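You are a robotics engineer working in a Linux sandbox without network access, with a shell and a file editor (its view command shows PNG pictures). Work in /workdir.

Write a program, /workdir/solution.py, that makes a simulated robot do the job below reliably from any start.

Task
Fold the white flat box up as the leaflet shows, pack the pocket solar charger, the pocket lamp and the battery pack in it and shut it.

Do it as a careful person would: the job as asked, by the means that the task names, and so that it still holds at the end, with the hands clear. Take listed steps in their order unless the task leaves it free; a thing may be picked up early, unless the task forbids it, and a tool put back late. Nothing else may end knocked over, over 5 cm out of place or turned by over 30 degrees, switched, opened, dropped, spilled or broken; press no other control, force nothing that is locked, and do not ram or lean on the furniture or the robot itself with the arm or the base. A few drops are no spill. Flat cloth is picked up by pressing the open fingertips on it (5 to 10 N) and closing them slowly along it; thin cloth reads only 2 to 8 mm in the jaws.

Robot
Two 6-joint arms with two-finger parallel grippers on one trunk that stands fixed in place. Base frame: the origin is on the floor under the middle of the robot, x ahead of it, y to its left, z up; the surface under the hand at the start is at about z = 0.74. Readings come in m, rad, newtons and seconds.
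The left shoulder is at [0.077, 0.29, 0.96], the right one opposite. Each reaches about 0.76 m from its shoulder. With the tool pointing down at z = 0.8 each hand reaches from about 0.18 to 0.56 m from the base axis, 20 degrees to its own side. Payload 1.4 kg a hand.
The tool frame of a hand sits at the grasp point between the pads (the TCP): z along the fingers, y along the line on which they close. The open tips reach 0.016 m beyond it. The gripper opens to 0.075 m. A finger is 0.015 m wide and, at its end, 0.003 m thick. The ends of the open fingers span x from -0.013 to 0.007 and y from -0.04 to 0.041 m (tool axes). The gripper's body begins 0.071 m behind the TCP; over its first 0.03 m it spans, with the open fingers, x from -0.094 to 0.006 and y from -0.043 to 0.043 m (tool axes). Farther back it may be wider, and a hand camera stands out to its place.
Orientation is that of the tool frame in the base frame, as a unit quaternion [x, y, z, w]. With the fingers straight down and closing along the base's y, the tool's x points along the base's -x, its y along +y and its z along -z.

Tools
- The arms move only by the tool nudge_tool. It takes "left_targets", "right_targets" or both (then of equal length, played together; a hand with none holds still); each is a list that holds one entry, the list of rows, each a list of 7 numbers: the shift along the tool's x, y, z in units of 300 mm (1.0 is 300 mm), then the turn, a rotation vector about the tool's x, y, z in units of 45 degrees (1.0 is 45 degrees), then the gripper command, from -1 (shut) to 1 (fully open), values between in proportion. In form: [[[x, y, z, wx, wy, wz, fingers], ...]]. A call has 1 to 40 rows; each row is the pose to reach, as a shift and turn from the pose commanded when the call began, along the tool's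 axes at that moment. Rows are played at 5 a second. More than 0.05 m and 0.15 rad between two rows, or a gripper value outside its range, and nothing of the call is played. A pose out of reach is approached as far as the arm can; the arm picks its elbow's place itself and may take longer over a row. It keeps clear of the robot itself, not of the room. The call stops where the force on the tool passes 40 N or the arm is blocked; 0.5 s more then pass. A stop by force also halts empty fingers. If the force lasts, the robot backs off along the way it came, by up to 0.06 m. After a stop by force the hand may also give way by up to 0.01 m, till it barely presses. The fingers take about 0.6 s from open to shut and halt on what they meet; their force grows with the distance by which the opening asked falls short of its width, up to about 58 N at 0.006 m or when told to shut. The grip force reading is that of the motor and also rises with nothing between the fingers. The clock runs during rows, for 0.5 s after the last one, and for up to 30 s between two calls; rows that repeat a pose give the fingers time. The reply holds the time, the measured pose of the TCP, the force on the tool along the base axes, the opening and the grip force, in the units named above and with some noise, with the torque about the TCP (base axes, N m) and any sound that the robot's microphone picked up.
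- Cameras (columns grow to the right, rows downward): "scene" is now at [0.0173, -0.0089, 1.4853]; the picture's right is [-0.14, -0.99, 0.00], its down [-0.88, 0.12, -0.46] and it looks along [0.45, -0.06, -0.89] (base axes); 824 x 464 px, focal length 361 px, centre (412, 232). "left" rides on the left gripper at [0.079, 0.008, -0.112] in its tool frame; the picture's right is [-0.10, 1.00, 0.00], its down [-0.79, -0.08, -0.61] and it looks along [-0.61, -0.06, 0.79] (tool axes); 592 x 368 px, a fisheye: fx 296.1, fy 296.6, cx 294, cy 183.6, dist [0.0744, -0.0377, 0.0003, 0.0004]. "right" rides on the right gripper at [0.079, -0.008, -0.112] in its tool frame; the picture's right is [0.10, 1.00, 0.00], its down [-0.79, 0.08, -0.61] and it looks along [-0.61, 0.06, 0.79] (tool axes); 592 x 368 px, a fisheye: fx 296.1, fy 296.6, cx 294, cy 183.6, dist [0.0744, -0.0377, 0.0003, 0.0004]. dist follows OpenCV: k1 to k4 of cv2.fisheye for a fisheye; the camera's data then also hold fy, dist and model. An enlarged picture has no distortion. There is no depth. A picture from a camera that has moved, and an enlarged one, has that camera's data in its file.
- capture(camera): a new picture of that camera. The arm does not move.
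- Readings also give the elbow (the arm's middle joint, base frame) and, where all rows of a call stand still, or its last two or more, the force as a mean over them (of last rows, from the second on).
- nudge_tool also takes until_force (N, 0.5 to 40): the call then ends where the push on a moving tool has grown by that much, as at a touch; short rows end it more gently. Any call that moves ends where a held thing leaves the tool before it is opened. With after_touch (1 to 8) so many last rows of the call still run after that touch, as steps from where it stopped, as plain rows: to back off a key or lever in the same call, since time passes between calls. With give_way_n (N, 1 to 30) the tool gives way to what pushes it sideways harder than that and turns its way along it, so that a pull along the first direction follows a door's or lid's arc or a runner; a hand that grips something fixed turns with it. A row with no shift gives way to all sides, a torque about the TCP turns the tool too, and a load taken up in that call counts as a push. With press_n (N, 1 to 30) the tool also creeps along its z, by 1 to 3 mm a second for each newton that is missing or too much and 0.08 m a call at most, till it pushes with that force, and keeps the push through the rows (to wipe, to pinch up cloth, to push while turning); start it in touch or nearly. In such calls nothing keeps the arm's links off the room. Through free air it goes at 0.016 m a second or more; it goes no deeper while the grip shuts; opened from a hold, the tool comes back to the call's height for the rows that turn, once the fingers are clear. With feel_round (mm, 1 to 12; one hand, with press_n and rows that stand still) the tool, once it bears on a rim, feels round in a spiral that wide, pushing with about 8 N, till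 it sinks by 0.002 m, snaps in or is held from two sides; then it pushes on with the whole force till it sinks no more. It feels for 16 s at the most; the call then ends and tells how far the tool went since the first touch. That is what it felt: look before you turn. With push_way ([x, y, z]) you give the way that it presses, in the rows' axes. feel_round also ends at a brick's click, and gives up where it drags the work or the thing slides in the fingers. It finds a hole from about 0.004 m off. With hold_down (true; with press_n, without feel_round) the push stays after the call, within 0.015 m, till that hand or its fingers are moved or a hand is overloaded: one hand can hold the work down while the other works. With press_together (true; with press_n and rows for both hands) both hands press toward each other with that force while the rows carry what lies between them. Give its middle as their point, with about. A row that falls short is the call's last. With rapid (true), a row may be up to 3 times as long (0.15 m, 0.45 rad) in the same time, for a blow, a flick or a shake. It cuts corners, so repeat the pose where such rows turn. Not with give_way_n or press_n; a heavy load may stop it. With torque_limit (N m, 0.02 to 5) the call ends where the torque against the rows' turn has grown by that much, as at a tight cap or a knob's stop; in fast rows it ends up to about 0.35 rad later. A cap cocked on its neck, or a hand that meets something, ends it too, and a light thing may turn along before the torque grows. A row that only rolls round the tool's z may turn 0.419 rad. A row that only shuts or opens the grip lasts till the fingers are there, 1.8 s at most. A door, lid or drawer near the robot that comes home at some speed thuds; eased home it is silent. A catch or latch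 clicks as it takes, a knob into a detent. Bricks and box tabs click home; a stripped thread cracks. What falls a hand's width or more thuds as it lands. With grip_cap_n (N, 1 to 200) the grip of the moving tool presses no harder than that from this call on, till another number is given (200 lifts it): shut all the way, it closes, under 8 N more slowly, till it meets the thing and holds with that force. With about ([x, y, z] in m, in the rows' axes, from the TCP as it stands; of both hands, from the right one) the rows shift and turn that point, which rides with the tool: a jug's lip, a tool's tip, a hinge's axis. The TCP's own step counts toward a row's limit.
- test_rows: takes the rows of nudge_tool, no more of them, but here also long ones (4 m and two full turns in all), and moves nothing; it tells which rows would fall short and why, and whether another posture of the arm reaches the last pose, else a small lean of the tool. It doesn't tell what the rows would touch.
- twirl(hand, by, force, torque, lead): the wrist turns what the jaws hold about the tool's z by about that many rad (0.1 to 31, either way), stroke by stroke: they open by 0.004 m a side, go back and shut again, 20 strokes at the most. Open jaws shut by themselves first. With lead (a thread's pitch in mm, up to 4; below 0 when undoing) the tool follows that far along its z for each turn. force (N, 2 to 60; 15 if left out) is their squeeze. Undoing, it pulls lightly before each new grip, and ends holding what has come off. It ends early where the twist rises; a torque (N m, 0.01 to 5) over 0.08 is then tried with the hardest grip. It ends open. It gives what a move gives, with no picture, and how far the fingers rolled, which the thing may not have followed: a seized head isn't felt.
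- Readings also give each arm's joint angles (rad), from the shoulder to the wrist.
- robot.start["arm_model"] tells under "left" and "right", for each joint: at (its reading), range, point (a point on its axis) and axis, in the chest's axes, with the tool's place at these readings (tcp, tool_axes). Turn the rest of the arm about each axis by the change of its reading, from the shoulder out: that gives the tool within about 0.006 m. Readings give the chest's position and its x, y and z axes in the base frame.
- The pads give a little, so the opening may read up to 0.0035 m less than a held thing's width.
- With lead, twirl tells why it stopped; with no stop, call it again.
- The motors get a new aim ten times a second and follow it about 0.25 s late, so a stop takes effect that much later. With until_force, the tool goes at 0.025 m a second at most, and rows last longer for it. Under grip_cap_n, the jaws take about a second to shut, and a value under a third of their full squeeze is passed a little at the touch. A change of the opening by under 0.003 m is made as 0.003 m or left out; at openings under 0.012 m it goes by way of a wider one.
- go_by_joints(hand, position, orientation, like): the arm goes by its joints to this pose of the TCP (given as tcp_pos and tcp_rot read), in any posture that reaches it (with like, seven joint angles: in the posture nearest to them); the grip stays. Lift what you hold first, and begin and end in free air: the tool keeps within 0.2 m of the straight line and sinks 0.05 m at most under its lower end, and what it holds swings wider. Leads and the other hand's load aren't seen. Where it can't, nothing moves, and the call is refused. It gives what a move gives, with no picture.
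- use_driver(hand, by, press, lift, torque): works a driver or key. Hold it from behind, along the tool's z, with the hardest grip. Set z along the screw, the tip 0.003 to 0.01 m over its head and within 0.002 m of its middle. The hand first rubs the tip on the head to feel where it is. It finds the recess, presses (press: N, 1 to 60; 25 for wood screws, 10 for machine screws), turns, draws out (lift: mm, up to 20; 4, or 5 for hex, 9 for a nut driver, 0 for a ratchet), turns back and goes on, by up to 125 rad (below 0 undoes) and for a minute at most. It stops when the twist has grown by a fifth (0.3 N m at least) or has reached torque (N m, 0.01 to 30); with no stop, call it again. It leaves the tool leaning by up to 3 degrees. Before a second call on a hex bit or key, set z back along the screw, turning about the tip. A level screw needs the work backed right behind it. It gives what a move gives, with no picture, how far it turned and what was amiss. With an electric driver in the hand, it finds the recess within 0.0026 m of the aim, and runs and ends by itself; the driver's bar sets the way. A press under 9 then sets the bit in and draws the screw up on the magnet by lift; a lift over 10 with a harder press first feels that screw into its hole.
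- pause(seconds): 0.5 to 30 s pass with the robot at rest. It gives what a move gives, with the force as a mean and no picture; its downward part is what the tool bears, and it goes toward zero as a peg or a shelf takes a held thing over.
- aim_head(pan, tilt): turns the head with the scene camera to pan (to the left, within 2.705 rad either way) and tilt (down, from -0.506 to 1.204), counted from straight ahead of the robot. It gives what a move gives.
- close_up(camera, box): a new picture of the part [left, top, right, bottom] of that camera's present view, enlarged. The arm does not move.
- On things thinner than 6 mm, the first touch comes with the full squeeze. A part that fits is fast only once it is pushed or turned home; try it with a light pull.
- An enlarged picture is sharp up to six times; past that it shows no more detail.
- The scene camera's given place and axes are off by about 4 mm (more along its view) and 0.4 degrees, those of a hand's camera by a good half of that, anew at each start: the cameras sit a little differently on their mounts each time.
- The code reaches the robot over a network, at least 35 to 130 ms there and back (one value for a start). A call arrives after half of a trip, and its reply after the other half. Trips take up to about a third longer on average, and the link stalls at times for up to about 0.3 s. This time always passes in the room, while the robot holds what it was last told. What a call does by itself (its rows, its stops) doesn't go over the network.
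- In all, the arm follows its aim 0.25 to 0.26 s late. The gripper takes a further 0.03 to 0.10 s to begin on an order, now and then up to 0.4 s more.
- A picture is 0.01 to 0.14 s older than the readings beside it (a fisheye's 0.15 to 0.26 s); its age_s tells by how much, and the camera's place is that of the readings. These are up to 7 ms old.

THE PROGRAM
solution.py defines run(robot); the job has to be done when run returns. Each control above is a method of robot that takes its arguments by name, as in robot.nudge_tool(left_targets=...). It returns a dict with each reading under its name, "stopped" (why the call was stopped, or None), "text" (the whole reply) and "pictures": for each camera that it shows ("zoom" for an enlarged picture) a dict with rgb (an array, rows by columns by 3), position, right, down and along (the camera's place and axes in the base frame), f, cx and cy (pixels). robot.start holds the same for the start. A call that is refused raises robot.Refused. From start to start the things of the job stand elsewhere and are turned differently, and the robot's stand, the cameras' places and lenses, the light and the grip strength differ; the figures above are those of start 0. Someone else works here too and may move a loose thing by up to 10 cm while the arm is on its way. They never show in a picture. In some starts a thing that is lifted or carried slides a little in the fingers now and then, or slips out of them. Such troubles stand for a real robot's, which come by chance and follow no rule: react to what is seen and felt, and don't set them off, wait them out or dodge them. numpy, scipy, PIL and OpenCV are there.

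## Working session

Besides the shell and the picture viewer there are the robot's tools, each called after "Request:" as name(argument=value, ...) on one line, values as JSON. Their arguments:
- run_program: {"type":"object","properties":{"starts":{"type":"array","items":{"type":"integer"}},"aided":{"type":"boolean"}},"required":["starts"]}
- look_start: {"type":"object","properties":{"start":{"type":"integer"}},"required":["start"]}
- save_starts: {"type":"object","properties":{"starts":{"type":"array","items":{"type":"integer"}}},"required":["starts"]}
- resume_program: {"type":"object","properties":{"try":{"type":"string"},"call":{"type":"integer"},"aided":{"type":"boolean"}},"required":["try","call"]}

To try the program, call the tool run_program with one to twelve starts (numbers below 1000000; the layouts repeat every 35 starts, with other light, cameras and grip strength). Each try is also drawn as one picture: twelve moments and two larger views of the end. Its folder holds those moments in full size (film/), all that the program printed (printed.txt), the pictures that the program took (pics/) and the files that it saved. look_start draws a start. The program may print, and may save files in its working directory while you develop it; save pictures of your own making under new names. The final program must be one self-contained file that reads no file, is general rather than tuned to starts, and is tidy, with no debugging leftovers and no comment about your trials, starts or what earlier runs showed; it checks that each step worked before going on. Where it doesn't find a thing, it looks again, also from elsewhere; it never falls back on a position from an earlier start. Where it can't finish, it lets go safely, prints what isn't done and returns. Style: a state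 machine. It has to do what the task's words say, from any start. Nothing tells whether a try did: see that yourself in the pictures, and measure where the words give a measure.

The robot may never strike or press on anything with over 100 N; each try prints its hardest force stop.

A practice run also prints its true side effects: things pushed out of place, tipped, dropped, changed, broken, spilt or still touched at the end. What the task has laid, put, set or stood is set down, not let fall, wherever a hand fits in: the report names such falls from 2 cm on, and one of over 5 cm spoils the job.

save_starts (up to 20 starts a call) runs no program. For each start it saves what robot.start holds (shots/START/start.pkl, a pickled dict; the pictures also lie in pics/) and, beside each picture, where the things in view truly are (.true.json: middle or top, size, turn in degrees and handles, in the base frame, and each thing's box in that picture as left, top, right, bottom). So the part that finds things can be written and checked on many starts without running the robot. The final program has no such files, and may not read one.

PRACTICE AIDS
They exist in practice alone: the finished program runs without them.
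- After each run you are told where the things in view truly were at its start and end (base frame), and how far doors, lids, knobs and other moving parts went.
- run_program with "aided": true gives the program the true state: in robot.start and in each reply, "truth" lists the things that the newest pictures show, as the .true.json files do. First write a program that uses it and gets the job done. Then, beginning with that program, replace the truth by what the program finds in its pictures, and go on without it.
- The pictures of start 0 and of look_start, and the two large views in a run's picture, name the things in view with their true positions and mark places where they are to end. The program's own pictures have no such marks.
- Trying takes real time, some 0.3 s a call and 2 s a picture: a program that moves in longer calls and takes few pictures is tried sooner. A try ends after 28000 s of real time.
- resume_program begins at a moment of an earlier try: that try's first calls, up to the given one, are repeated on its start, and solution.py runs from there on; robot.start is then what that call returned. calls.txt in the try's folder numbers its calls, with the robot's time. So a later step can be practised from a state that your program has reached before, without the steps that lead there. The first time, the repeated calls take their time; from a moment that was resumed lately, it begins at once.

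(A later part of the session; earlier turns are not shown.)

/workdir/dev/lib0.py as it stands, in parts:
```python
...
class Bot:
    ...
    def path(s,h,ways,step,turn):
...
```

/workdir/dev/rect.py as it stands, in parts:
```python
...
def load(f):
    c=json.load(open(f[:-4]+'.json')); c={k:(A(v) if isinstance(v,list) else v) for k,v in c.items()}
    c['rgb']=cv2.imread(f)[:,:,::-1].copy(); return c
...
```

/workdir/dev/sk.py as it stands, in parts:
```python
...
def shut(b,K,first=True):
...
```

```bash
cd /workdir; cat dev/sk.py
```

```text
from dv import *
def press(b,h,at,R,force,side=-1):
    p=vec(*at); b.go(h,[(p+vec(0,0,75),R,0),(p+vec(0,0,10),)],side); b.go(h,[(p,),(p,None,None,force)],side,step=4)
def leave(b,h,rise=75):
    p=b.arms[h].aim.p; b.move(**{h:[Way(p),Way(p+vec(0,0,rise))]})
def park(b,h):
    b.move(**{h:[Way(vec(330,230 if h=='left' else -260,TABLE+130),DOWN)]})
def side(b,s,push=13,top=16):
    h=HAND[s]; k=h[0]+'s'; go=lambda w,**kw:b.go(h,w,s,**kw); R=rx(5)@DOWN
    go([((0,-152,100),R,0),((0,-152,10),)])
    go([((0,-152,-1),R,0,(0,0,-2)),((0,-143,-1),R,0,(0,1,-3)),((0,-141,-1),R,0,(0,5,-4)),((0,-139,-1),R,0,(0,push,-3))],step=4)
    lift=lambda z:((0,-92-np.sqrt(45**2-z*z),z),R,0,(0,push,2))
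    go([lift(z) for z in (2,5,9,13,17)]); b.rep(h,'lift',k); z=17
    for i in range(4):
        m=b.arms[h].tip()[2]-TABLE
        if m>21: break
        z+=1+0.3*(25-m); go([lift(z)]); b.rep(h,'lift',k)
    R=rx(40)@DOWN
    go([(),((0,-160,25),),((0,-155,8),R)]); b.rep(h,'off',k)
    go([((0,-152,0),R,0,(0,0,-1)),((0,-135,0),R,0,(0,2,-1)),((0,-125,18),R,0,(0,3,3))],step=6)
    def arc(a,f=4,r=33):
        n=vec(0,sind(a),cosd(a)); return (vec(0,-96.5-r*cosd(a),1.5+r*sind(a))-n*3.5,R,0,n*f)
    go([arc(a) for a in (60,75,90,105,120,135)]+[arc(150,8),arc(150,top),arc(150,top)],step=12); b.rep(h,'over',k,h[0]+'fe'); b.wait(6)
    go([arc(x,0) for x in (150,120,90)]+[((0,-130,35),),((0,-130,90),)],step=25); b.rep(h,'off',k,h[0]+'fe')
def ear(b,s,e,top=142,r=38,z=27,tilt=18):
    h=HAND[s]; k=h[0]+'s'; ke=h[0]+('fe' if e<0 else 'be'); go=lambda w,**kw:b.go(h,w,s,**kw)
    def at(a,w,z=z,yaw=None):
        f=lambda a:vec(e*cosd(a),sind(a),0); d=f(a if yaw is None else yaw)
        return (vec(e*53.2,-99,z)+r*f(a),tool(d*sind(tilt)-vec(0,0,cosd(tilt)),-d),w)
    y0=38 if e<0 else 0
    if e<0: go([at(0,50,90,90)])
    go([at(0,55,90,y0),at(0,55,z,y0)]); go([at(5,35,z,y0),at(15,22,z,max(y0,15)),at(38,6)]+[at(x,6) for x in np.linspace(50,top,8)]); b.rep(h,top,k,ke)
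    b.wait(5)
    go([at(top,9)]+[at(x,9) for x in np.linspace(top,95,4)]+[at(90,26),at(90,26),at(90,26,90)],step=25); b.rep(h,'off',k,ke)
def shift(b,h,name,to,width):
    t=b.truth[name]; p=vec(*t['centre'])*1000; yaw=wrap(2*(t['yaw']+90))/2; R=rz(yaw)@DOWN; p[2]=TABLE+4
    q=vec(to[0],to[1],TABLE+5); S=rz(to[2])@DOWN; up=vec(0,0,50)
    b.move(**{h:[Way(p+up*2,R,width+22),Way(p+up/2)]}); b.move(**{h:[Way(p),Way(),Way(gap=width-5),Way(),Way(),Way()]},step=10); print('grip',b.arms[h].width)
    b.move(**{h:[Way(p+up),Way(q+up,S),Way(q+up/4)]}); b.move(**{h:[Way(q),Way(),Way(gap=width+16),Way(),Way()]},step=6); b.move(**{h:[Way(q+2*up)]})
def carry(b,h,to,side,tilt=28,u=10,lift=0):
    R=ry(-tilt)@DOWN; F=b.box; p=(u,-97,24)
    b.go(h,[((u,-100,90),R,30),((u,-100,24),)],side); b.rep(h,'at','rbe'); b.go(h,[(p,None,0),(),(),()],side); b.rep(h,'w%.0f'%b.arms[h].width,'rbe'); p=(u,-97,27); n=int(max(abs(wrap(to[2]-F.yaw))/7,np.hypot(to[0]-F.x,to[1]-F.y)/12,2)); W=[]
    for t in np.arange(1,n+1)/n:
        G=Frame(F.x+t*(to[0]-F.x),F.y+t*(to[1]-F.y),F.yaw+t*wrap(to[2]-F.yaw),side); W+=G.ways([(p,R)])
    b.move(**{h:W}); b.box=Frame(*to); b.rep(h,'there','rbe'); b.move(**{h:G.ways([((u,-97,24),),(),(None,None,30),(),(),((u,-100,90),)])}); park(b,h); b.box=Frame(*to); b.look(); b.find(); print('carried',b.box.x,b.box.y,b.box.yaw,b.ang())
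def hinge(F,u,v,yaw=0,side=-1):
    p=F.half(side).base((u,v,0)); return Frame(p[0],p[1],F.yaw+yaw*(-side),side)
def tr(b,h,H,K,off=0):
    p=H.local(b.arms[h].tip())-off; F=b.arms[h].push@H.axes; print('[%.0f,%.0f F%.0f,%.0f %s]'%(p[1],p[2],F[1],F[2],b.ang(*K).replace(K[0]+' ','')),end=''); return p
def lift(b,h,H,L,P,K,tilt=0,to=33,G=22):
    R=rx(8)@ry(-tilt)@DOWN; off=R[:,1]*G/2
    go=lambda ws,**kw:b.move(**{h:H.ways([(vec(0,v,z)+off,R,G,(0,*f)) for v,z,f in ws])},**kw)
    go([(-L-12,100,(0,0)),(-L-12,10,(0,0))])
    go([(-L-10,-1,(0,-2)),(-L,-1,(1,-3)),(-L+2,-1,(5,-4)),(-L+5,-1,(P,-3))],step=4); z0=tr(b,h,H,K,off)[2]; a=0; z=0
    for i in range(14):
        z+=L/11; go([(5-L*cosd(a),z,(P*np.interp(a,(16,35),(1,.6)),P*.18))]); p=tr(b,h,H,K,off); a=np.degrees(np.arcsin(np.clip((p[2]-z0)/L,-1,1)))
        if a>to or p[1]>20-L*cosd(a): break
    z=p[2]; go([(p[1]-3,z,(0,0)),(-L-14,z,(0,0)),(-L-14,max(z,45)+5,(0,0))]); tr(b,h,H,K,off); print()
def follow(b,h,H,ways,f,K,limit=14):
    f=vec(*f)
    for p,R in ways:
        b.move(**{h:H.ways([(p,R,0,f)])},step=8); f=f+(p-tr(b,h,H,K))*vec(0,.15,.3); f*=min(1,limit/np.linalg.norm(f))
    return f
def bend(b,h,H,L,F,K,top=18,amax=160,tilt=0,hold=6,lean=25):
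    go=lambda w,**kw:b.move(**{h:H.ways(w)},**kw); R=lambda lean:rx(lean)@ry(-tilt)@DOWN
    go([((0,-L-14,45),R(lean),0),((0,-L-12,8),)])
    go([((0,-L-6,0),None,0,(0,0,-1)),((0,-L+4,0),None,0,(0,.5*F,-1))],step=6); tr(b,h,H,K); r=.66*L
    def arc(a): return (vec(0,-r*cosd(a)-3.5*sind(a),1.5+r*sind(a)-2*cosd(a)*(a<90)),R(np.interp(a,(55,90),(lean,15))))
    f=follow(b,h,H,[(vec(0,-L*cosd(a)+5.5,L*sind(a)-12),R(lean)) for a in (25,36,47)]+[arc(a) for a in (60,75,90,105,120,135,148)],(0,F,0),K)
    p=arc(amax)[0]; go([(p,None,0,vec(0,f[1]*.6,f[2]))]); go([(p,None,0,(0,f[1]*.5,-top))]*2,step=8); tr(b,h,H,K); b.wait(hold)
    go([(p,)]+[arc(x) for x in (120,90)]+[((0,-30,35),),((0,-30,90),)],step=25); tr(b,h,H,K); print()
def tipover(b,h,o,H,p,R,K,tilt=0,to=45,roll=1):
    """p,R: pinch of the other hand in the hinge frame"""
    b.move(**{h:H.ways([((0,-20,90),rx(25)@ry(-tilt)@DOWN,0),((0,-20,12),)])}); b.move(**{h:H.ways([((0,-20,3),),((0,-20,3),None,None,(0,0,-18))])},step=6)
    go=lambda w,**kw:b.move(**{o:H.ways(w)},**kw); p=vec(*p); up=vec(0,0,65); c=vec(0,0,1.5)
    go([(p+up,R,34),(),(p,),(None,None,0),(),(),()])
    at=lambda a:(c+rx(a)@(p-c),rx(a*roll)@R,0,rx(a)@vec(0,0,min(a/8,1.5)))
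    go([at(a) for a in np.linspace(0,to,7)[1:]],step=15); b.wait(2); b.rep(o,'tipped',*K)
    go([at(a) for a in np.linspace(to,0,7)[1:]]+[(),(None,None,34),(),(),(p+up,)],step=20); leave(b,h,45); b.rep(o,'back',*K)
def squeeze(b,s,top=151,hold=4):
    h=HAND[s]; k=h[0]+'be'; go=lambda w,**kw:b.go(h,w,s,**kw)
    def at(a,z=26,clear=0):
        n=vec(sind(a),-cosd(a),0); inner=vec(53.2,-96.5,z)+36*vec(cosd(a),sind(a),0)+n*(2+clear); outer=vec(22+clear,-99-clear*2,z); d=inner-outer
        return ((inner+outer)/2,rz(np.degrees(np.arctan2(-d[0],d[1])))@DOWN,np.linalg.norm(d))
    go([at(62,90,5),(),at(62,26,5)]); go([at(a) for a in (75,90,105,120,135,150,top)]+[(),()]); b.rep(h,'sq w%.0f'%b.arms[h].width,k,h[0]+'s'); b.wait(hold)
    go([at(a,26,3) for a in (135,110,90,75)]+[(),at(75,90,3)]); b.rep(h,'off',k,h[0]+'s')
def hold(b,h,H,v,force=(0,-4,-20),z0=45,tilt=0):
    b.move(**{h:H.ways([((0,v,95),rx(-25)@ry(-tilt)@DOWN,0),((0,v,z0),)])}); b.move(**{h:H.ways([((0,v,3),),((0,v,3),None,None,force)])},step=6)
def pinchfold(b,h,H,K,a0=45,top=120,rp=14,tilt=0,flip=0,home=None):
    go=lambda w,**kw:b.move(**{h:H.ways(w)},**kw); R=lambda lean:rx(lean)@ry(-tilt)@rz(flip)@DOWN
    at=lambda a,g=0:((0,-rp*cosd(a),1.5+rp*sind(a)),R(90-a),g)
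    go([at(a) for a in np.linspace(a0,top,7)[1:]]+[()]); b.rep(h,'top',*K); b.wait(2)
    rest=.62*(top-12)+3; go([at(a) for a in np.linspace(top,rest,4)[1:]])
    if home: swing(b,h,H,home,rest); H=home
    go([(),at(rest,30),(),((0,-rp*cosd(rest)-12,55),)]); b.rep(h,'off',*K)
def pushover(b,h,H,K,top=158,N=28,tilt=0,flip=0,hold=5,vi=46,r=24):
    go=lambda w,**kw:b.move(**{h:H.ways(w)},**kw); I=vec(0,vi,3)
    def at(o,F=N,dz=0):
        d=I-vec(0,*o); lam=np.degrees(np.arctan2(-d[2],d[1])); return ((I+vec(0,*o))/2+vec(0,0,dz),rx(-lam)@ry(-tilt)@rz(flip)@DOWN,np.linalg.norm(d),(0,0,-F))
    arc=lambda a:(-r*cosd(a)-1.5*sind(a),1.5+r*sind(a)-1.5*cosd(a))
    go([at((-26,16),0,55),at((-26,16),0,8)]); go([at((-26,16),0),at((-26,16))],step=5); b.rep(h,'down',*K)
    go([at((-18,17))]+[at(arc(a)) for a in (75,90,105,105)]); b.rep(h,'105 w%.0f'%b.arms[h].width,*K)
    go([at(arc(a)) for a in [*np.linspace(105,top,5)[1:],top,top]]); b.rep(h,'top w%.0f'%b.arms[h].width,*K); b.wait(hold)
    go([at(arc(a)) for a in (135,110,85,60,60)]+[at(arc(60),0),at(arc(60),0,70)]); b.rep(h,'off',*K)
def qe(b,h):
    a=b.arms[h]; print(' qe',h[0],((a.q-a.joints())*1000).round(),a.heading.round(1),(a.tip()-a.aim.p).round())
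GRIP=rz(90)@DOWN
def haul(b,o,to,R=GRIP,at=(-53,-62)):
    """pinch a wall and carry the box; the pinch stays"""
    F=b.box; p=(*at,26)
    b.go(o,[((*at,90),R,36),((*at,60),)]); settle(b,o); b.go(o,[(p,),(p,None,0),(),(),()]); n=int(max(abs(wrap(to[2]-F.yaw))/7,np.hypot(to[0]-F.x,to[1]-F.y)/15,2)); W=[]
    for t in np.arange(1,n+1)/n: W+=Frame(F.x+t*(to[0]-F.x),F.y+t*(to[1]-F.y),F.yaw+t*wrap(to[2]-F.yaw)).ways([((*at,28),R)])
    b.move(**{o:W}); b.box=Frame(*to); b.rep(o,'hauled','wt'); b.find()
def let(b,o,dz=0):
    p=b.arms[o].aim.p-vec(0,0,dz); b.move(**{o:[Way(p),Way(),Way(gap=36),Way(),Way(),Way(p+vec(0,0,65))]})
def acquire(b,h,o,H,K,flip=0,tilt=0,lift=22,lean=45):
    go=lambda w,**kw:b.move(**{h:H.ways(w)},**kw); R=lambda lean:rx(lean)@ry(-tilt)@rz(flip)@DOWN; p0=b.arms[o].aim.p; zh=lift
    b.move(**{o:[Way(p0+vec(0,0,lift))],h:H.ways([((0,-55,90),R(20),40),((0,-50,zh),R(lean))])}); K=K[1:]
    go([((0,-13,zh),)],step=12); b.rep(h,'in',*K)
    go([(None,None,g) for g in (28,16,0,0,0,0)]); b.rep(h,'w%.1f'%b.arms[h].width,*K)
    b.move(**{o:[Way(p0-vec(0,0,2))],h:H.ways([((0,-14*sind(lean),1.5+14*cosd(lean)),)])},step=8); let(b,o); park(b,o)
def settle(b,h):
    for i in range(2): b.arms[h].anchor(); b.move(**{h:[Way()]})
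def holdtop(b,F=15):
    R=ry(-35)@rz(90)@DOWN
    b.go('left',[((-70,0,110),R,0),((-54,0,62),)]); settle(b,'left'); qe(b,'left')
    p=vec(-51,0,49); b.go('left',[(p,),(p,None,None,(0,0,-F))],step=4); b.rep('left','held','wt')
def setlid(b,K):
    h='right'; go=lambda w,**kw:b.go(h,w,**kw); c=vec(56.5,0,1.5); a0=90-b.truth['right lid wing']['now']
    w=lambda a,g:(c+ry(-a)@(vec(165,-92-16*sind(a0),1.5+16*cosd(a0))-c),ry(20-a)@rx(a0*.6)@rz(180)@DOWN,g,ry(-a)@vec(0,0,1.5*(a>0)))
    go([(w(0,30)[0]+vec(20,-10,60),w(0,30)[1],40),w(0,40),w(0,0),w(0,0),w(0,0),w(0,0)]); b.rep(h,'w%.0f'%b.arms[h].width,*K)
    go([w(a,0) for a in (10,20,30,42,42,42,30,20,20)]+[w(20,40)]*3+[(w(20,40)[0]+vec(0,-10,50),)],step=20); b.rep(h,'set',*K)
def shut(b,K,first=True):
    h='right'; go=lambda w,**kw:b.go(h,w,**kw); c=vec(56.5,0,1.5); S=lambda lean:ry(lean)@rz(90)@DOWN
    def back(a,r=122): n=vec(-sind(a),0,cosd(a)); return (c+r*vec(cosd(a),0,sind(a))-n*5,S(40),0,n*1.5)
    def top(a,f=2.5,r=76): n=vec(-cosd(a),0,-sind(a)); return (vec(56.5-r*sind(a),0,46.5+r*cosd(a))-n*4,S(40-a/5),0,n*f+vec(-1,0,0))
    if first:
        go([((235,0,110),S(25),0),((225,0,15),S(40)),((185,0,12),)]); b.rep(h,'under',*K)
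        go([back(a) for a in (20,35,50,65,80,90)],step=20); b.rep(h,'up',*K); b.ck('up')
    for a,F in ((15,2.5),(30,3),(45,3.5),(58,4),(70,5),(80,6),(90,7)): go([top(a,F)],step=15); b.rep(h,a,*K)
    b.look(110,(0,0,40))
    go([top(90,15)]); b.rep(h,'F15',*K)
    b.wait(5); go([top(90,0),((-10,0,120),)],step=15); b.rep(h,'off',*K); leave(b,'left'); park(b,'left'); park(b,h); b.wait(10); b.look(110,(0,0,40)); print(b.ang()); b.ck('shut')
def tiltlid(b,K):
    h='right'; c=vec(56.5,0,1.5); S=lambda lean:ry(lean)@rz(90)@DOWN; e=vec(-58,0,0); p=vec(-53,-62,26)
    b.go('left',[(p+vec(0,0,64),GRIP,36),(p+vec(0,0,34),)]); settle(b,'left'); b.go('left',[(p,),(p,None,0),(),(),(),(e+ry(-7)@(p-e),ry(-7)@GRIP)])
    b.go(h,[((235,0,110),S(25),0),((225,0,12),S(40)),((185,0,8),)]); b.rep(h,'under',*K); b.go('left',[(p,GRIP,0,(0,0,-8))])
    def back(a,r=125): n=vec(-sind(a),0,cosd(a)); return (c+r*vec(cosd(a),0,sind(a))-n*5,S(40),0,n*1.5)
    b.go(h,[back(a) for a in (15,30,45,60,60,60)],step=20); b.rep(h,'raised',*K); b.go(h,[back(a) for a in (40,20)]); b.go('left',[(p,)]); let(b,'left'); holdtop(b)
    b.go(h,[back(a) for a in (35,50,65,80,90)],step=20); b.rep(h,'up',*K); b.ck('up')
def swing(b,h,H,H2,a,rp=14,flip=0,tilt=16):
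    W=[]
    for t in np.linspace(0,1,6)[1:]: W+=Frame(H.x+t*(H2.x-H.x),H.y+t*(H2.y-H.y),H.yaw+t*wrap(H2.yaw-H.yaw),H.side).ways([((0,-rp*cosd(a),2.5+rp*sind(a)),rx(90-a)@ry(-tilt)@rz(flip)@DOWN,0)])
    b.move(**{h:W})
def acquire(b,h,o,H,K,flip=0,tilt=0,lift=28,lean=42):
    go=lambda w,**kw:b.move(**{h:H.ways(w)},**kw); R=lambda lean:rx(lean)@ry(-tilt)@rz(flip)@DOWN; p0=b.arms[o].aim.p; zh=lift-3
    b.move(**{o:[Way(p0+vec(0,0,lift))],h:H.ways([((0,-60,90),R(20),54),((0,-58,zh),R(lean))])})
    for i in range(2):
        for a in b.arms.values(): a.anchor()
        b.move(left=[Way()],right=[Way()])
    go([((0,-12,zh),)],step=12); b.rep(h,'in',*K)
    go([(None,None,g) for g in (40,28,16,0,0,0,0,0)]); b.rep(h,'w%.1f'%b.arms[h].width,*K)
    b.move(**{o:[Way(p0-vec(0,0,2))],h:H.ways([((0,-16*sind(lean),1.5+16*cosd(lean)),)])},step=8); let(b,o); park(b,o)
def pinchfold(b,h,H,K,a0=48,top=112,tilt=0,flip=0):
    go=lambda w,**kw:b.move(**{h:H.ways(w)},**kw); R=lambda lean:rx(lean)@ry(-tilt)@rz(flip)@DOWN; rp=16
    at=lambda a,g=0,F=2:((0,-rp*cosd(a),1.5+rp*sind(a)),R(90-a),g,(0,0,-F))
    go([at(a) for a in (60,75,90,90)]); rp=H.local(b.arms[h].tip())[2]-1; b.rep(h,'rp%.0f w%.1f'%(rp,b.arms[h].width),*K)
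    go([at(a) for a in (100,top,top)]); b.wait(2); b.rep(h,'top',*K)
    rest=.62*(top-12)+3; go([at(a,0,1) for a in np.linspace(top,rest,4)[1:]]+[at(rest,0,0),at(rest,30,0),(),((0,-rp*cosd(rest)-12,55),)]); b.rep(h,'off',*K)
def pushover(b,h,H,K,top=158,N=28,tilt=0,flip=0,hold=5,vi=50,r=22):
    go=lambda w,**kw:b.move(**{h:H.ways(w)},**kw); I=vec(0,vi,3)
    def at(o,F=N,dz=0):
        d=I-vec(0,*o); lam=np.degrees(np.arctan2(-d[2],d[1])); return ((I+vec(0,*o))/2+vec(0,0,dz),rx(-lam)@ry(-tilt)@rz(flip)@DOWN,np.linalg.norm(d),(0,0,-F))
    arc=lambda a:(-r*cosd(a)-1.5*sind(a),1.5+r*sind(a)-1.5*cosd(a))
    go([at((-24,14),0,50),at((-24,14),0,8)]); go([at((-24,14),0),at((-24,14))],step=5)
    go([at((-17,16))]+[at(arc(a)) for a in (75,90,105)]+[at(arc(a)) for a in [*np.linspace(105,top,5)[1:],top,top]]); b.rep(h,'over w%.0f'%b.arms[h].width,*K); b.wait(hold)
    go([at(arc(a)) for a in (110,85,60,60)]+[at(arc(60),0),at(arc(60),0,70)]); b.rep(h,'off',*K)
```

```bash
cd /workdir; ls pics | head -80; ls runs | tail -30; cat dev/e40.py dev/e42.py dev/e19.py dev/e24.py dev/e25.py dev/e26.py dev/e29.py; cat dev/ik.py
```

```text
a.png
m0.png
m1.png
rect.png
s0.png
s1.png
s2.png
z003.png
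z004.png
030_start63
031_start63
032_start63
033_start63
034_start63
035_start63
036_start63
037_start63
038_start63
039_start63
040_start63
041_start63
042_start63
043_start63
044_start63
045_start63
046_start63
047_start63
048_start63
049_start63
050_start63
051_start63
052_start63
053_start63
054_start63
055_start63
056_start63
057_start63
058_start63
059_start63
import sys; sys.path.insert(0,'/workdir/dev')
from sk import *
def f(b):
    b.find(); K=('bw','lid','fl','rw','lw','wt'); h='right'; go=lambda w,**kw:b.go(h,w,**kw)
    R=ry(-35)@rz(90)@DOWN
    b.go('left',[((-70,0,110),R,0),((-55,0,56),)]); b.rep('left','above')
    d=vec(-54,0,56)-b.box.local(b.arms['left'].tip())+vec(-1,0,0); p=vec(-54,0,48)+d*vec(1,1,0)
    b.go('left',[(p,),(p,None,None,(0,0,-15))],step=4); b.rep('left','held',*K)
    c=vec(56.5,0,1.5); w=lambda a,g:(c+ry(-a)@(vec(165,-90,20)-c),ry(20-a)@rx(-8)@rz(180)@DOWN,g,ry(-a)@vec(0,0,1.5*(a>0)))
    go([(w(0,30)[0]+vec(20,0,60),w(0,30)[1],30),w(0,30),w(0,0),w(0,0),w(0,0),w(0,0)]); b.rep(h,'w%.0f'%b.arms[h].width,*K)
    go([w(a,0) for a in (10,20,30,42,42,42,30,20,20)]+[w(20,30)]*3+[(w(20,30)[0]+vec(0,0,50),)],step=20); b.rep(h,'set',*K); b.ck('set')
    S=lambda lean:ry(lean)@rz(90)@DOWN
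    go([((235,0,110),S(25),0),((225,0,15),S(40)),((185,0,12),)]); b.rep(h,'under',*K)
    def back(a,r=122): n=vec(-sind(a),0,cosd(a)); return (c+r*vec(cosd(a),0,sind(a))-n*5,S(40),0,n*1.5)
    def top(a,f=2.5,r=76): n=vec(-cosd(a),0,-sind(a)); return (vec(56.5-r*sind(a),0,46.5+r*cosd(a))-n*4,S(40-a/5),0,n*f)
    go([back(a) for a in (20,35,50,65,80,90)],step=20); b.rep(h,'up',*K); b.ck('up')
    for a in (20,40,55,65,72,80,90): go([top(a)],step=15); b.rep(h,a,*K)
    b.look(110,(0,0,40))
    for F in (5,10,20): go([top(90,F)]); b.rep(h,'F%d'%F,*K)
    b.wait(5); go([top(90,0),((-10,0,120),)],step=15); b.rep(h,'off',*K); leave(b,'left'); park(b,'left'); park(b,h); b.wait(5); b.look(110,(0,0,40)); print(b.ang()); b.ck('shut')
run=both(__name__,f,'055_start63:B3')
import sys; sys.path.insert(0,'/workdir/dev')
from sk import *
def f(b):
    b.find(); K=('bw','lid','fl','rw','lw','wt'); holdtop(b,22); setlid(b,K); shut(b,K)
run=both(__name__,f,'057_start63:B3')
import sys; sys.path.insert(0,'/workdir/dev')
from sk import *
def f(b):
    b.move(left=[Way(vec(330,230,870),DOWN)],right=[Way(vec(330,-260,870),DOWN)]); b.look()
    shift(b,'left','pocket solar charger',(300,165,0),48); park(b,'left'); b.look()
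    shift(b,'left','pocket lamp',(400,172,0),34); park(b,'left'); b.look()
    for s in (-1,1):
        o=HAND[-s]; press(b,o,(0,10,3),rx(-25)@DOWN,(0,-4,-20),s); side(b,s); leave(b,o)
        if s<0: park(b,o); b.go('right',[((0,-60,90),rx(25)@DOWN)])
    park(b,'right')
    R=ry(0)@rx(-4)@DOWN
    b.go('left',[((0,99,90),R,40),((0,99,25),),(None,None,0),(),(),()])
    b.go('left',[((10,150,25),)],step=15); b.go('left',[(None,None,40),(),(),((10,150,90),)]); park(b,'left'); b.look(); b.find(); print(b.box.x,b.box.y,b.box.yaw); b.ck('sides')
    for s in (1,-1):
        o=HAND[-s]; press(b,o,(-15,60,3),rx(-15)@DOWN,(0,0,-12),s); ear(b,s,-1); ear(b,s,1,top=140 if s>0 else 135); leave(b,o); park(b,HAND[s]); park(b,o)
    b.look(); print(b.ang()); b.ck('ears')
run=exp(f)
import sys; sys.path.insert(0,'/workdir/dev')
from sk import *
W=lambda lean,roll=0:ry(-lean)@rx(roll)@rz(90)@DOWN
def f(b):
    b.find(); h='left'; K=('fw','wt','iw','rfe','rs'); go=lambda w,**kw:b.go(h,w,**kw); v=-8
    b.go('right',[((-59,-64,90),W(0),30),((-59,-64,28),),(None,None,0),(),(),()]); b.go('right',[((-59,-64,54),)],step=10)
    R=W(35); go([((-175,v,100),R,0),((-170,v,10),)]); b.look(); print([(k,b.box.local(vec(*b.truth[k]['centre'])*1000)) for k in ('inner wall','white flat box')],b.ang(*K))
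    go([((-165,v,0),R,0,(0,0,-1)),((-140,v,0),R,0,(1,0,-1))],step=8); b.rep(h,'under',*K)
    b.go('right',[((-59,-64,30),),(),(None,None,30),(),(),((-59,-64,90),)],step=12)
    press(b,'right',(32,-8,3),ry(35)@rx(10)@rz(90)@DOWN,(-4,0,-20)); b.look(); b.rep(h,'held',*K); b.ck('under')
    def arc(a,f=3,r=78,R=W(30)):
        n=vec(sind(a),0,cosd(a)); return (vec(-56.5-r*cosd(a),v,1.5+r*sind(a))-n*4,R,0,n*f)
    go([arc(15,r=80),arc(30),arc(45)],step=12); b.rep(h,'up',*K)
    go([arc(60),arc(75),arc(90)],step=15); b.rep(h,'up',*K); b.look(); b.ck('up')
    go([arc(100,7)],step=8); b.rep(h,'more',*K)
    def top(a,f=8,r=31):
        n=vec(cosd(a),0,-sind(a)); return (vec(-55+r*sind(a),v,50+r*cosd(a))-n*4,W(30-a/8),0,n*f)
    for a in (30,50,70,90,110): go([top(a)],step=8); b.rep(h,a,*K)
    b.look(); b.wait(5); go([((-30,v,80),W(10))]); b.rep(h,'off',*K); b.look(); b.ck('over')
run=exp(f,'032_start63:B')
import sys; sys.path.insert(0,'/workdir/dev')
from sk import *
W=lambda lean,roll=0:ry(-lean)@rx(roll)@rz(90)@DOWN
def f(b):
    b.find(); h='left'; K=('fw','wt','iw','rfe','rs'); go=lambda w,**kw:b.go(h,w,**kw); v=-3
    def far(p,lean,gap,F): return (vec(*p)-(gap/2+1.5)*vec(cosd(lean),0,sind(lean)),W(lean),gap,F)
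    def top(a,lean,f,r=32,gap=44):
        n=vec(cosd(a),0,-sind(a)); return far(vec(-55+r*sind(a),v,48+r*cosd(a))-n*3,lean,gap,n*f)
    go([top(-10,30,3,gap=g) for g in (10,20,32,44)]); b.rep(h,'open',*K)
    go([top(a,l,f) for a,l,f in ((10,28,5),(30,26,6),(50,24,7),(70,22,7))],step=8); b.rep(h,70,*K)
    go([top(90,20,7)],step=8); b.rep(h,90,*K)
    go([far((-22,v,35),15,44,(0,0,-7))],step=6); b.rep(h,'z35',*K)
    go([far((-22,v,20),8,44,(0,0,-6))],step=6); b.rep(h,'z20',*K); b.look()
    for g,u,fz in ((36,-26,-5),(26,-34,-4),(16,-42,-2)): go([far((u,v,20),g/8,g,(0,0,fz)),(None,None,None,(0,0,fz))]); b.rep(h,g,*K)
    go([((-53,v,20),W(0),0),(),(),()]); b.rep(h,b.arms[h].width,*K); b.look(); b.wait(2)
    go([(None,None,36),(),()]); b.rep(h,'open',*K); go([((-53,v,90),)]); leave(b,'right'); park(b,h); park(b,'right'); b.look(); print(b.ang()); b.ck('front')
run=exp(f,'033_start63:up')
import sys; sys.path.insert(0,'/workdir/dev')
from sk import *
W=lambda lean,roll=0:ry(-lean)@rx(roll)@rz(90)@DOWN
def f(b):
    b.find(); h='left'; K=('fw','wt','iw','rfe','rs'); go=lambda w,**kw:b.go(h,w,**kw); v=-3
    def far(p,lean,gap,F): return (vec(*p)-(gap/2+1.5)*vec(cosd(lean),0,sind(lean)),W(lean),gap,F)
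    def top(a,lean,f,r=32,gap=44):
        n=vec(cosd(a),0,-sind(a)); return far(vec(-55+r*sind(a),v,48+r*cosd(a))-n*3,lean,gap,n*f)
    go([top(-10,30,3,gap=g) for g in (10,20,32,44)]); b.rep(h,'open',*K)
    go([top(a,l,f) for a,l,f in ((10,28,5),(30,26,6),(50,24,7),(70,22,7))],step=8); b.rep(h,70,*K)
    go([top(90,20,7)],step=8); b.rep(h,90,*K)
    go([far((-22,v,35),15,44,(0,0,-7))],step=6); b.rep(h,'z35',*K)
    go([far((-22,v,20),8,44,(0,0,-6))],step=6); b.rep(h,'z20',*K); b.look()
    for g,u,fz in ((36,-26,-5),(26,-34,-4),(18,-40,-2)): go([far((u,v,20),g/8,g,(0,0,fz))])
    b.ck('half')
    def rep(t):
        r=b.call('pause',seconds=2); print(r['left_gripper_force'],end=' '); b.rep(h,'%s w%.1f'%(t,b.arms[h].width),*K)
    go([((-47,v,14),W(0),22),((-47,v,8),W(0),22)]); rep('low')
    for g in (18,14): go([((-58+g/2,v,8),W(0),g)]); rep(g)
    go([((-52,v,8),W(0),0),(),(),()]); rep('shut'); rep('wait'); b.look(70,(-50,50,15))
    go([((-52,v,8),W(10),0)]); rep('back'); go([((-52,v,8),W(-8),0)]); rep('fwd')
    go([((-52,v,8),W(0),0,(0,0,-15))]); rep('down'); b.look(70,(-50,50,15))
    go([(),(None,None,36),(),()]); b.rep(h,'open',*K); go([((-53,v,90),)]); leave(b,'right'); park(b,h); park(b,'right'); b.look(); print(b.ang()); b.ck('front')
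run=exp(f,'033_start63:up')
import sys; sys.path.insert(0,'/workdir/dev')
from sk import *
def f(b):
    b.find(); h='left'; K=('fw','wt','iw','rfe','rs'); go=lambda w,**kw:b.go(h,w,**kw); v=-3
    def rep(t):
        r=b.call('pause',seconds=1); b.rep(h,t,*K); return r
    b.wait(20); print(b.ang())
    go([((-50,v,90),DOWN,0)]); go([((-50,v,52),)]); rep('above')
    for F in (5,10,15,20,25,30): go([((-50,v,48),None,None,(F/12,0,-F))],step=4); r=rep(F)
    b.wait(5); go([((-50,v,48),),((-50,v,55),)]); rep('off'); leave(b,h); park(b,h); b.look(); print(b.ang()); b.ck('front')
run=exp(f,'035_start63:front')
import sys,pickle; sys.path.insert(0,'/workdir/dev')
from core import *
np.set_printoptions(precision=1,suppress=True,linewidth=200)
ST=pickle.load(open('/workdir/shots/28/start.pkl','rb'))
ARMS={h:Arm(h,ST) for h in HANDS}
def posture(arm,p,R):
    """closed form: joint angles, margin (deg), elbow, wrist pitch point, wrist centre, j5 axis"""
    W=p-R@vec(44,0,182.3); d=W-arm.points[0]; az=np.arctan2(d[...,1],d[...,0]); c,s=np.cos(az),np.sin(az); o=0*c
    r,t=np.stack([c,s,o],-1),np.stack([-s,c,o],-1); up=vec(0,0,1); z=R[...,2]
    pitch=np.arctan2((z*r).sum(-1),z[...,2])%(2*np.pi); link=r*np.sin(pitch)[...,None]+up*np.cos(pitch)[...,None]
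    q5=np.arccos(np.clip(-(z*t).sum(-1),-1,1)); n=np.cross(t,link)
    q6=np.arctan2((R[...,1]*n).sum(-1),(R[...,0]*n).sum(-1))
    P3=W-74*link; S=arm.points[0]+20*r+vec(0,0,40.9); e=P3-S; D=np.linalg.norm(e,axis=-1); a,b=264,252.3
    bend=np.arccos(np.clip((D*D-a*a-b*b)/(2*a*b),-1,1)); q2=np.arctan2((e*r).sum(-1),e[...,2])-np.arctan2(b*np.sin(bend),a+b*np.cos(bend)); q3=bend+np.arctan2(60.1,245.1)
    q=np.stack([-az,q2,q3,pitch-q2-q3,q5,q6],-1); E=S+a*(r*np.sin(q2)[...,None]+up*np.cos(q2)[...,None])
    m=np.minimum(np.minimum(q-arm.limits[:,0],arm.limits[:,1]-q).min(-1),np.where(D<a+b,bend-.35,-1))
    return q,np.degrees(m),E,P3,W,n
if __name__=='__main__':
    a=ARMS['left']; rng=np.random.default_rng(0)
    for i in range(4):
        q=a.home+rng.normal(0,.35,6); p,R,P,X=a.chain(q); print(np.degrees(q),np.degrees(posture(a,p+R@TIP,R)[0]),P[4]-posture(a,p+R@TIP,R)[4],X[4]@posture(a,p+R@TIP,R)[5])
    for n in (0,3,22,33):
        S=pickle.load(open('/workdir/shots/%d/start.pkl'%n,'rb')); print(S['chest position'],S['chest axes'],[Arm(h,S).chain(vec(0,0,0,0,np.pi/2,0))[0] for h in HANDS])
```

```bash
cd /workdir; ls runs | head -30; ls runs/001*/pics runs/002*/pics; cat dev/model0.py | head -60; tail -c 2500 runs/056_start63/printed.txt; ls runs/056_start63 runs/056_start63/pics
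```

```text
003_start0
004_start0
005_start28
005_start63
006_start63
007_start63
008_start63
009_start63
010_start63
011_start63
012_start63
013_start63
014_start40
014_start41
014_start63
015_start63
016_start63
017_start63
018_start63
019_start63
020_start63
021_start63
022_start63
023_start63
024_start63
025_start63
026_start63
027_start63
028_start63
029_start63
from lib0 import *
from rect import load,project
TH=0.003
def mirror(h): return h+[(u,-v) for u,v in h[::-1]]
def flipv(p): return [(u,-v) for u,v in p[::-1]]
SIDE=[(-53.5,96.5),(-53.5,141.5),(53.5,141.5),(53.5,96.5)]
FEAR=[(-53.2,100.2),(-110.8,100.2),(-110.8,129.5),(-91.5,139.5),(-53.2,139.5)]
BEAR=[(53.2,139.5),(85.5,139.5),(105,129.5),(105,100.2),(53.2,100.2)]
WING=[(108,92),(109.5,99),(113.8,106),(122.5,114.2),(133.2,121.1),(148.2,128.7),(183,128.7),(197.5,92)]
# name: parent, pivot, axis, outline
PANELS={
 'floor':(None,(0,0),(0,0),mirror([(-56.5,96.5),(56.5,96.5)])),
 'left side':('floor',(0,96.5),(1,0),SIDE),
 'right side':('floor',(0,-96.5),(-1,0),flipv(SIDE)),
 'left front ear':('left side',(-53.2,120),(0,1),FEAR),
 'right front ear':('right side',(-53.2,-120),(0,1),flipv(FEAR)),
 'left back ear':('left side',(53.2,120),(0,-1),BEAR),
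 'right back ear':('right side',(53.2,-120),(0,-1),flipv(BEAR)),
 'front wall':('floor',(-56.5,0),(0,1),mirror([(-101.5,97.8),(-61.5,97.8),(-56.5,96.5)])),
 'wall top':('front wall',(-101.5,0),(0,1),mirror([(-108.4,93.2),(-101.5,93.2)])),
 'inner wall':('wall top',(-108.4,0),(0,1),mirror([(-150.3,35.5),(-153.3,37.8),(-153.3,68.6),(-150.3,71),(-150.3,90.5),(-108.4,93.2)])),
 'back wall':('floor',(56.5,0),(0,-1),mirror([(56.5,96.1),(101.5,96.1)])),
 'lid':('back wall',(101.5,0),(0,-1),mirror([(101.5,92),(204.6,92)])),
 'left lid wing':('lid',(153,92),(1,0),WING),
 'right lid wing':('lid',(153,-92),(-1,0),flipv(WING)),
 'lid flap':('lid',(204.6,0),(0,-1),mirror([(204.6,87),(241.5,75.2)])),
}
SLOTS=[[(-51.5,34.8),(-46.8,34.8),(-46.8,71.4),(-51.5,71.4)]]; SLOTS.append(flipv(SLOTS[0]))
def flatmask(S,us,vs):
    m=np.zeros((len(us),len(vs)),np.uint8)
    f=lambda p:np.round(A([[(v/1000-vs[0])/S,(u/1000-us[0])/S] for u,v in p])*16).astype(np.int32)
    for n,p in PANELS.items(): cv2.fillPoly(m,[f(p[3])],1,shift=4)
    for p in SLOTS: cv2.fillPoly(m,[f(p)],0,shift=4)
    return m
def outline(ds=4):
    S=0.0002; us=np.arange(-0.17,0.26,S); vs=np.arange(-0.16,0.16,S); m=flatmask(S,us,vs)
    P=[];N=[]
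    for poly in [p[3] for p in PANELS.values()]+SLOTS:
        poly=A(poly,float)
        for a,b in zip(poly,np.roll(poly,-1,0)):
            L=np.linalg.norm(b-a); n=int(L/ds)
            if L<5.5: continue
            t=(b-a)/L; nn=A([t[1],-t[0]])
            for k in range(n):
                p=a+(b-a)*(k+0.5)/n
                g=lambda q:m[int(round((q[0]/1000-us[0])/S)),int(round((q[1]/1000-vs[0])/S))]
                for sg in (1,-1):
                    if g(p-sg*nn*1) and not any(g(p+sg*nn*d) for d in (0.8,2,3,4.2)): P.append(p); N.append(sg*nn)
    P=A(P)/1000; return np.c_[P,np.full(len(P),TH)],np.c_[A(N),np.zeros(len(N))]
OP,ON=outline()
def moved(c,x):
    d=dict(c); R=rotv(x[3:]); d['position']=c['position']+x[:3]
    for k in ('right','down','along'): d[k]=R@c[k]
    return d
def camR(c): return np.c_[c['right'],c['down'],c['along']]
def bil(g,uv): 
    uv=(uv-0.5).astype(np.float32); return cv2.remap(g,uv[...,0],uv[...,1],cv2.INTER_LINEAR,borderMode=cv2.BORDER_REPLICATE)
def edges(g,uv,nrm,rng,thr,mask=None):
    ts=np.arange(-rng-2,rng+2.01,0.5); pr=bil(g,uv[:,None]+nrm[:,None]*ts[None,:,None])
    d=pr[:,:-4]-pr[:,4:]; d=d*(pr[:,:-4]>thr*0.9); tt=ts[2:-2]
above (-58 -5 51) F (-0 0 -1) fw 89 wt 88 iw 91 rfe 90 rs 92 lfe 90 bw 0 ls 91 rbe 90 lbe 97 lid -0 rw 98 lw 93 fl 103 
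held (-59 -4 42) F (0 -0 -17) bw 0 lid -0 fl 103 rw 98 lw 93 wt 88 
w2 (164 -90 18) F (-0 -1 1) bw -0 lid 0 fl 103 rw 98 lw 93 wt 88 
set (154 -91 103) F (-2 1 0) bw -0 lid 4 fl 103 rw 98 lw 93 wt 88 box (1 1 8) 0 7
CK set call 317
under (191 4 10) F (-3 -1 1) bw 1 lid 6 fl 103 rw 98 lw 93 wt 88 box (-1 0 6) 0 4
up (61 -1 121) F (-1 1 0) bw 68 lid 16 fl 103 rw 98 lw 93 wt 88 box (-1 0 10) 0 9
CK up call 319
20 (30 -1 119) F (-2 1 1) bw 86 lid 15 fl 103 rw 98 lw 93 wt 88 box (-1 0 11) 0 9
40 (11 -1 106) F (-3 3 -2) bw 91 lid 30 fl 103 rw 98 lw 93 wt 88 box (-1 0 10) 0 9
55 (-2 -1 91) F (-2 1 -2) bw 91 lid 50 fl 103 rw 98 lw 93 wt 88 box (-1 0 10) 0 9
65 (-8 -1 79) F (-2 -0 -3) bw 91 lid 64 fl 103 rw 98 lw 93 wt 88 box (-1 0 11) 0 9
72 (-10 -1 69) F (-2 3 -3) bw 91 lid 75 fl 103 rw 98 lw 93 wt 88 box (-1 0 11) 0 9
80 (-12 -1 58) F (-2 2 -2) bw 91 lid 86 fl 103 rw 98 lw 93 wt 88 box (-1 0 11) 0 9
90 (-13 -1 45) F (-1 1 -1) bw 90 lid 91 fl 103 rw 98 lw 93 wt 88 box (-4 -0 1) 0 0
F5 (-13 -1 41) F (0 -1 -2) bw 90 lid 94 fl 103 rw 98 lw 93 wt 88 box (-4 -0 1) 0 0
F10 (-12 -1 40) F (-1 1 -7) bw 91 lid 94 fl 104 rw 98 lw 93 wt 88 box (-4 -0 1) 0 0
F20 (-11 -2 38) F (1 1 -18) bw 91 lid 94 fl 104 rw 98 lw 93 wt 88 box (-4 -0 1) 0 0
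off (-7 -1 116) F (-0 0 0) bw 74 lid 60 fl 103 rw 98 lw 93 wt 88 box (-8 -1 4) 0 3
fw 89 wt 88 iw 90 rfe 90 rs 92 lfe 90 bw 52 ls 91 rbe 90 lbe 90 lid 56 rw 97 lw 92 fl 103
CK shut call 337
runs/056_start63:
calls.txt
ck
film
film.png
pics
printed.txt
solution.py

runs/056_start63/pics:
374_zoom.json
374_zoom.png
388_zoom.json
388_zoom.png
399_zoom.json
399_zoom.pngls: cannot access 'runs/001*/pics': No such file or directory
ls: cannot access 'runs/002*/pics': No such file or directory
```

View /workdir/pics/z003.png

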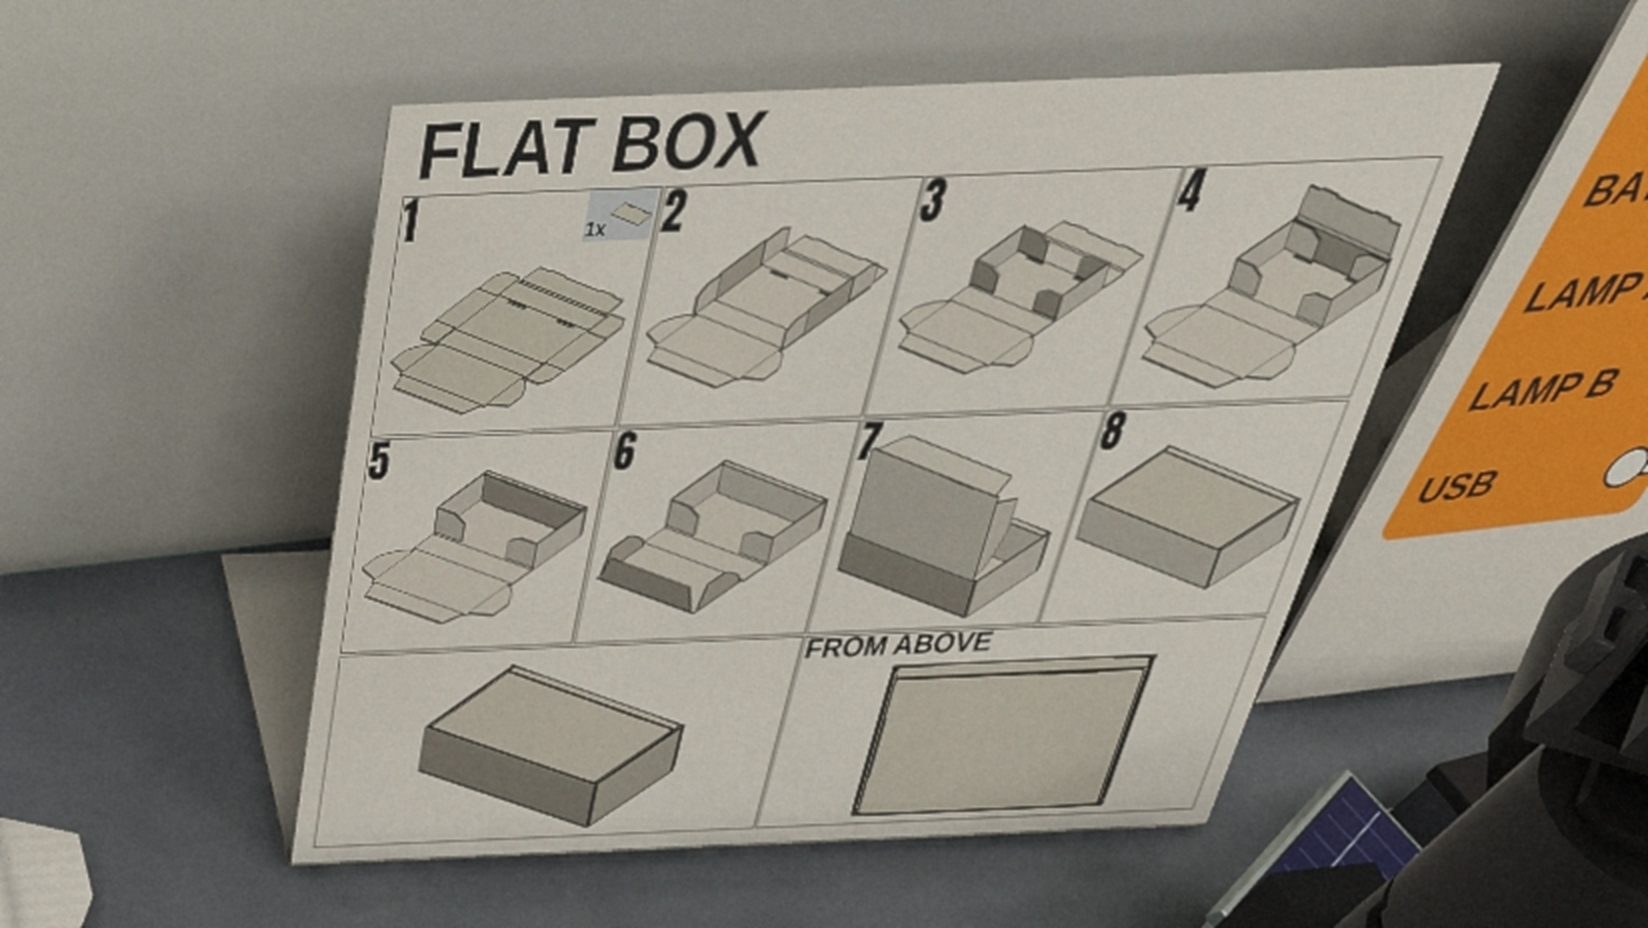

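```bash
cd /workdir; python3 - <<'E'
import pickle,sys
sys.path.insert(0,'dev')
from dv import *
d=pickle.load(open('runs/056_start63/ck/shut.pkl','rb'))
for k in ('white flat box','lid flap','lid','back wall','inner wall','right lid wing'): print(d['truth'][k])
print(list(d['truth']))
E
cat dev/geo.py | head -40
```

```text
{'name': 'white flat box', 'centre': [0.363, 0.012, 0.741], 'size': [0.193, 0.113, 0.003], 'yaw': -170.0, 'tilt': 0, 'foot_top_z': [0.74, 0.743]}
{'name': 'white flat box lid flap', 'centre': [0.369, -0.025, 0.865], 'handles': [[0.368, -0.016, 0.86]], 'moves': 'turns', 'axis': [-0.98, -0.17, 0.0], 'pivot': [0.372, -0.04, 0.875], 'now': 103.4, 'shut_open': [90.0, 0.0]}
{'name': 'white flat box lid', 'centre': [0.375, -0.056, 0.826], 'moves': 'turns', 'axis': [-0.98, -0.17, 0.0], 'pivot': [0.378, -0.071, 0.777], 'now': 56.0, 'shut_open': [90.0, 0.0]}
{'name': 'white flat box back wall', 'centre': [0.375, -0.058, 0.759], 'moves': 'turns', 'axis': [-0.98, -0.17, 0.0], 'pivot': [0.373, -0.044, 0.741], 'now': 52.0, 'shut_open': [90.0, 0.0]}
{'name': 'white flat box inner wall', 'centre': [0.354, 0.061, 0.765], 'handles': [[0.354, 0.06, 0.75]], 'moves': 'turns', 'axis': [0.98, 0.17, 0.0], 'pivot': [0.354, 0.061, 0.787], 'now': 90.5, 'shut_open': [90.0, 0.0]}
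{'name': 'white flat box right lid wing', 'centre': [0.284, -0.055, 0.824], 'handles': [[0.283, -0.04, 0.83]], 'moves': 'turns', 'axis': [0.05, -0.3, -0.95], 'pivot': [0.284, -0.072, 0.826], 'now': 97.4, 'shut_open': [90.0, 0.0]}
['white flat box', 'pocket solar charger', 'inside', 'pocket lamp', 'battery pack', 'front wall', 'wall top', 'inner wall', 'right front ear', 'right side', 'left front ear', 'back wall', 'left side', 'right back ear', 'left back ear', 'lid', 'right lid wing', 'left lid wing', 'lid flap']
import sys; sys.path.insert(0,'/workdir/dev')
from bot2 import *
from rect import load,project
from scipy.spatial import ConvexHull,cKDTree
import itertools,functools
def boxp(x,y,z): return A(list(itertools.product(x,y,z)),float)
def cyl(c0,c1,r,n=12):
    c0,c1=A(c0,float),A(c1,float); d=unit(c1-c0); a=unit(np.cross(d,[0.3,0.9,0.1])); b=np.cross(d,a)
    return A([c+r*(a*np.cos(t)+b*np.sin(t)) for c in (c0,c1) for t in np.arange(n)*2*np.pi/n])
def pieces(w):
    # tip frame, mm
    P=[]
    for s in (1,-1):
        y=lambda t:(s*w/2,s*(w/2+t))
        P.append(np.r_[boxp((-5,6),y(2.5),(0,)),boxp((-29,6.5),y(7),(-26,))])
        P.append(np.r_[boxp((-29,6.5),y(7),(-26,)),boxp((-93,6.5),y(26),(-68,))])
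        P.append(boxp((-93,6.5),y(33),(-68,-86)))
    P+= [boxp((-94,6),(-43,43),(-87,-103)),cyl((-44.5,0,-100),(-44.5,0,-168),31),boxp((74,96),(-11,11),(-125,-147)),boxp((-20,80),(-5,5),(-131,-141))]
    return P
def surf(V,ds=3.):
    H=ConvexHull(V); out=[]
    for t in H.simplices:
        a,b,c=V[t]; n=int(max(np.linalg.norm(b-a),np.linalg.norm(c-a),np.linalg.norm(c-b))/ds)+1
        i,j=np.mgrid[:n+1,:n+1]; m=i+j<=n; out.append(a+np.outer(i[m]/n,b-a)+np.outer(j[m]/n,c-a))
    P=np.concatenate(out); return P[np.unique(np.round(P/ds),axis=0,return_index=True)[1]]
@functools.lru_cache(99)
def cloud(w): return np.concatenate([surf(V) for V in pieces(w)])
ST=pickle.load(open('/workdir/shots/28/start.pkl','rb'))
ARM={h:Arm(ST,h) for h in ('left','right')}
for K in ARM.values(): K.dq*=0; K.bt*=0; K.bR=np.eye(3)
def solve(h,p,R):
    K=ARM[h]; sh=K.pt[0]; q=A([np.arctan2(p[1]-sh[1],p[0]-sh[0]),0.7,1.7,0.7,1.57,0]); best=None
    for j in (0,1.5,-1.5):
        q0=q.copy(); q0[5]=j; q1,e=K.ik(p-R@TIP,R,q0)
        if best is None or e<best[1]: best=(q1,e)
        if e<1e-4: break
    q,e=best; m=np.minimum(q-K.lim[:,0],K.lim[:,1]-q).min()
    return q,(m if e<1e-3 else -e)
def links(h,q):
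    _,_,P,X=ARM[h].chain(q); P=P*1000
```

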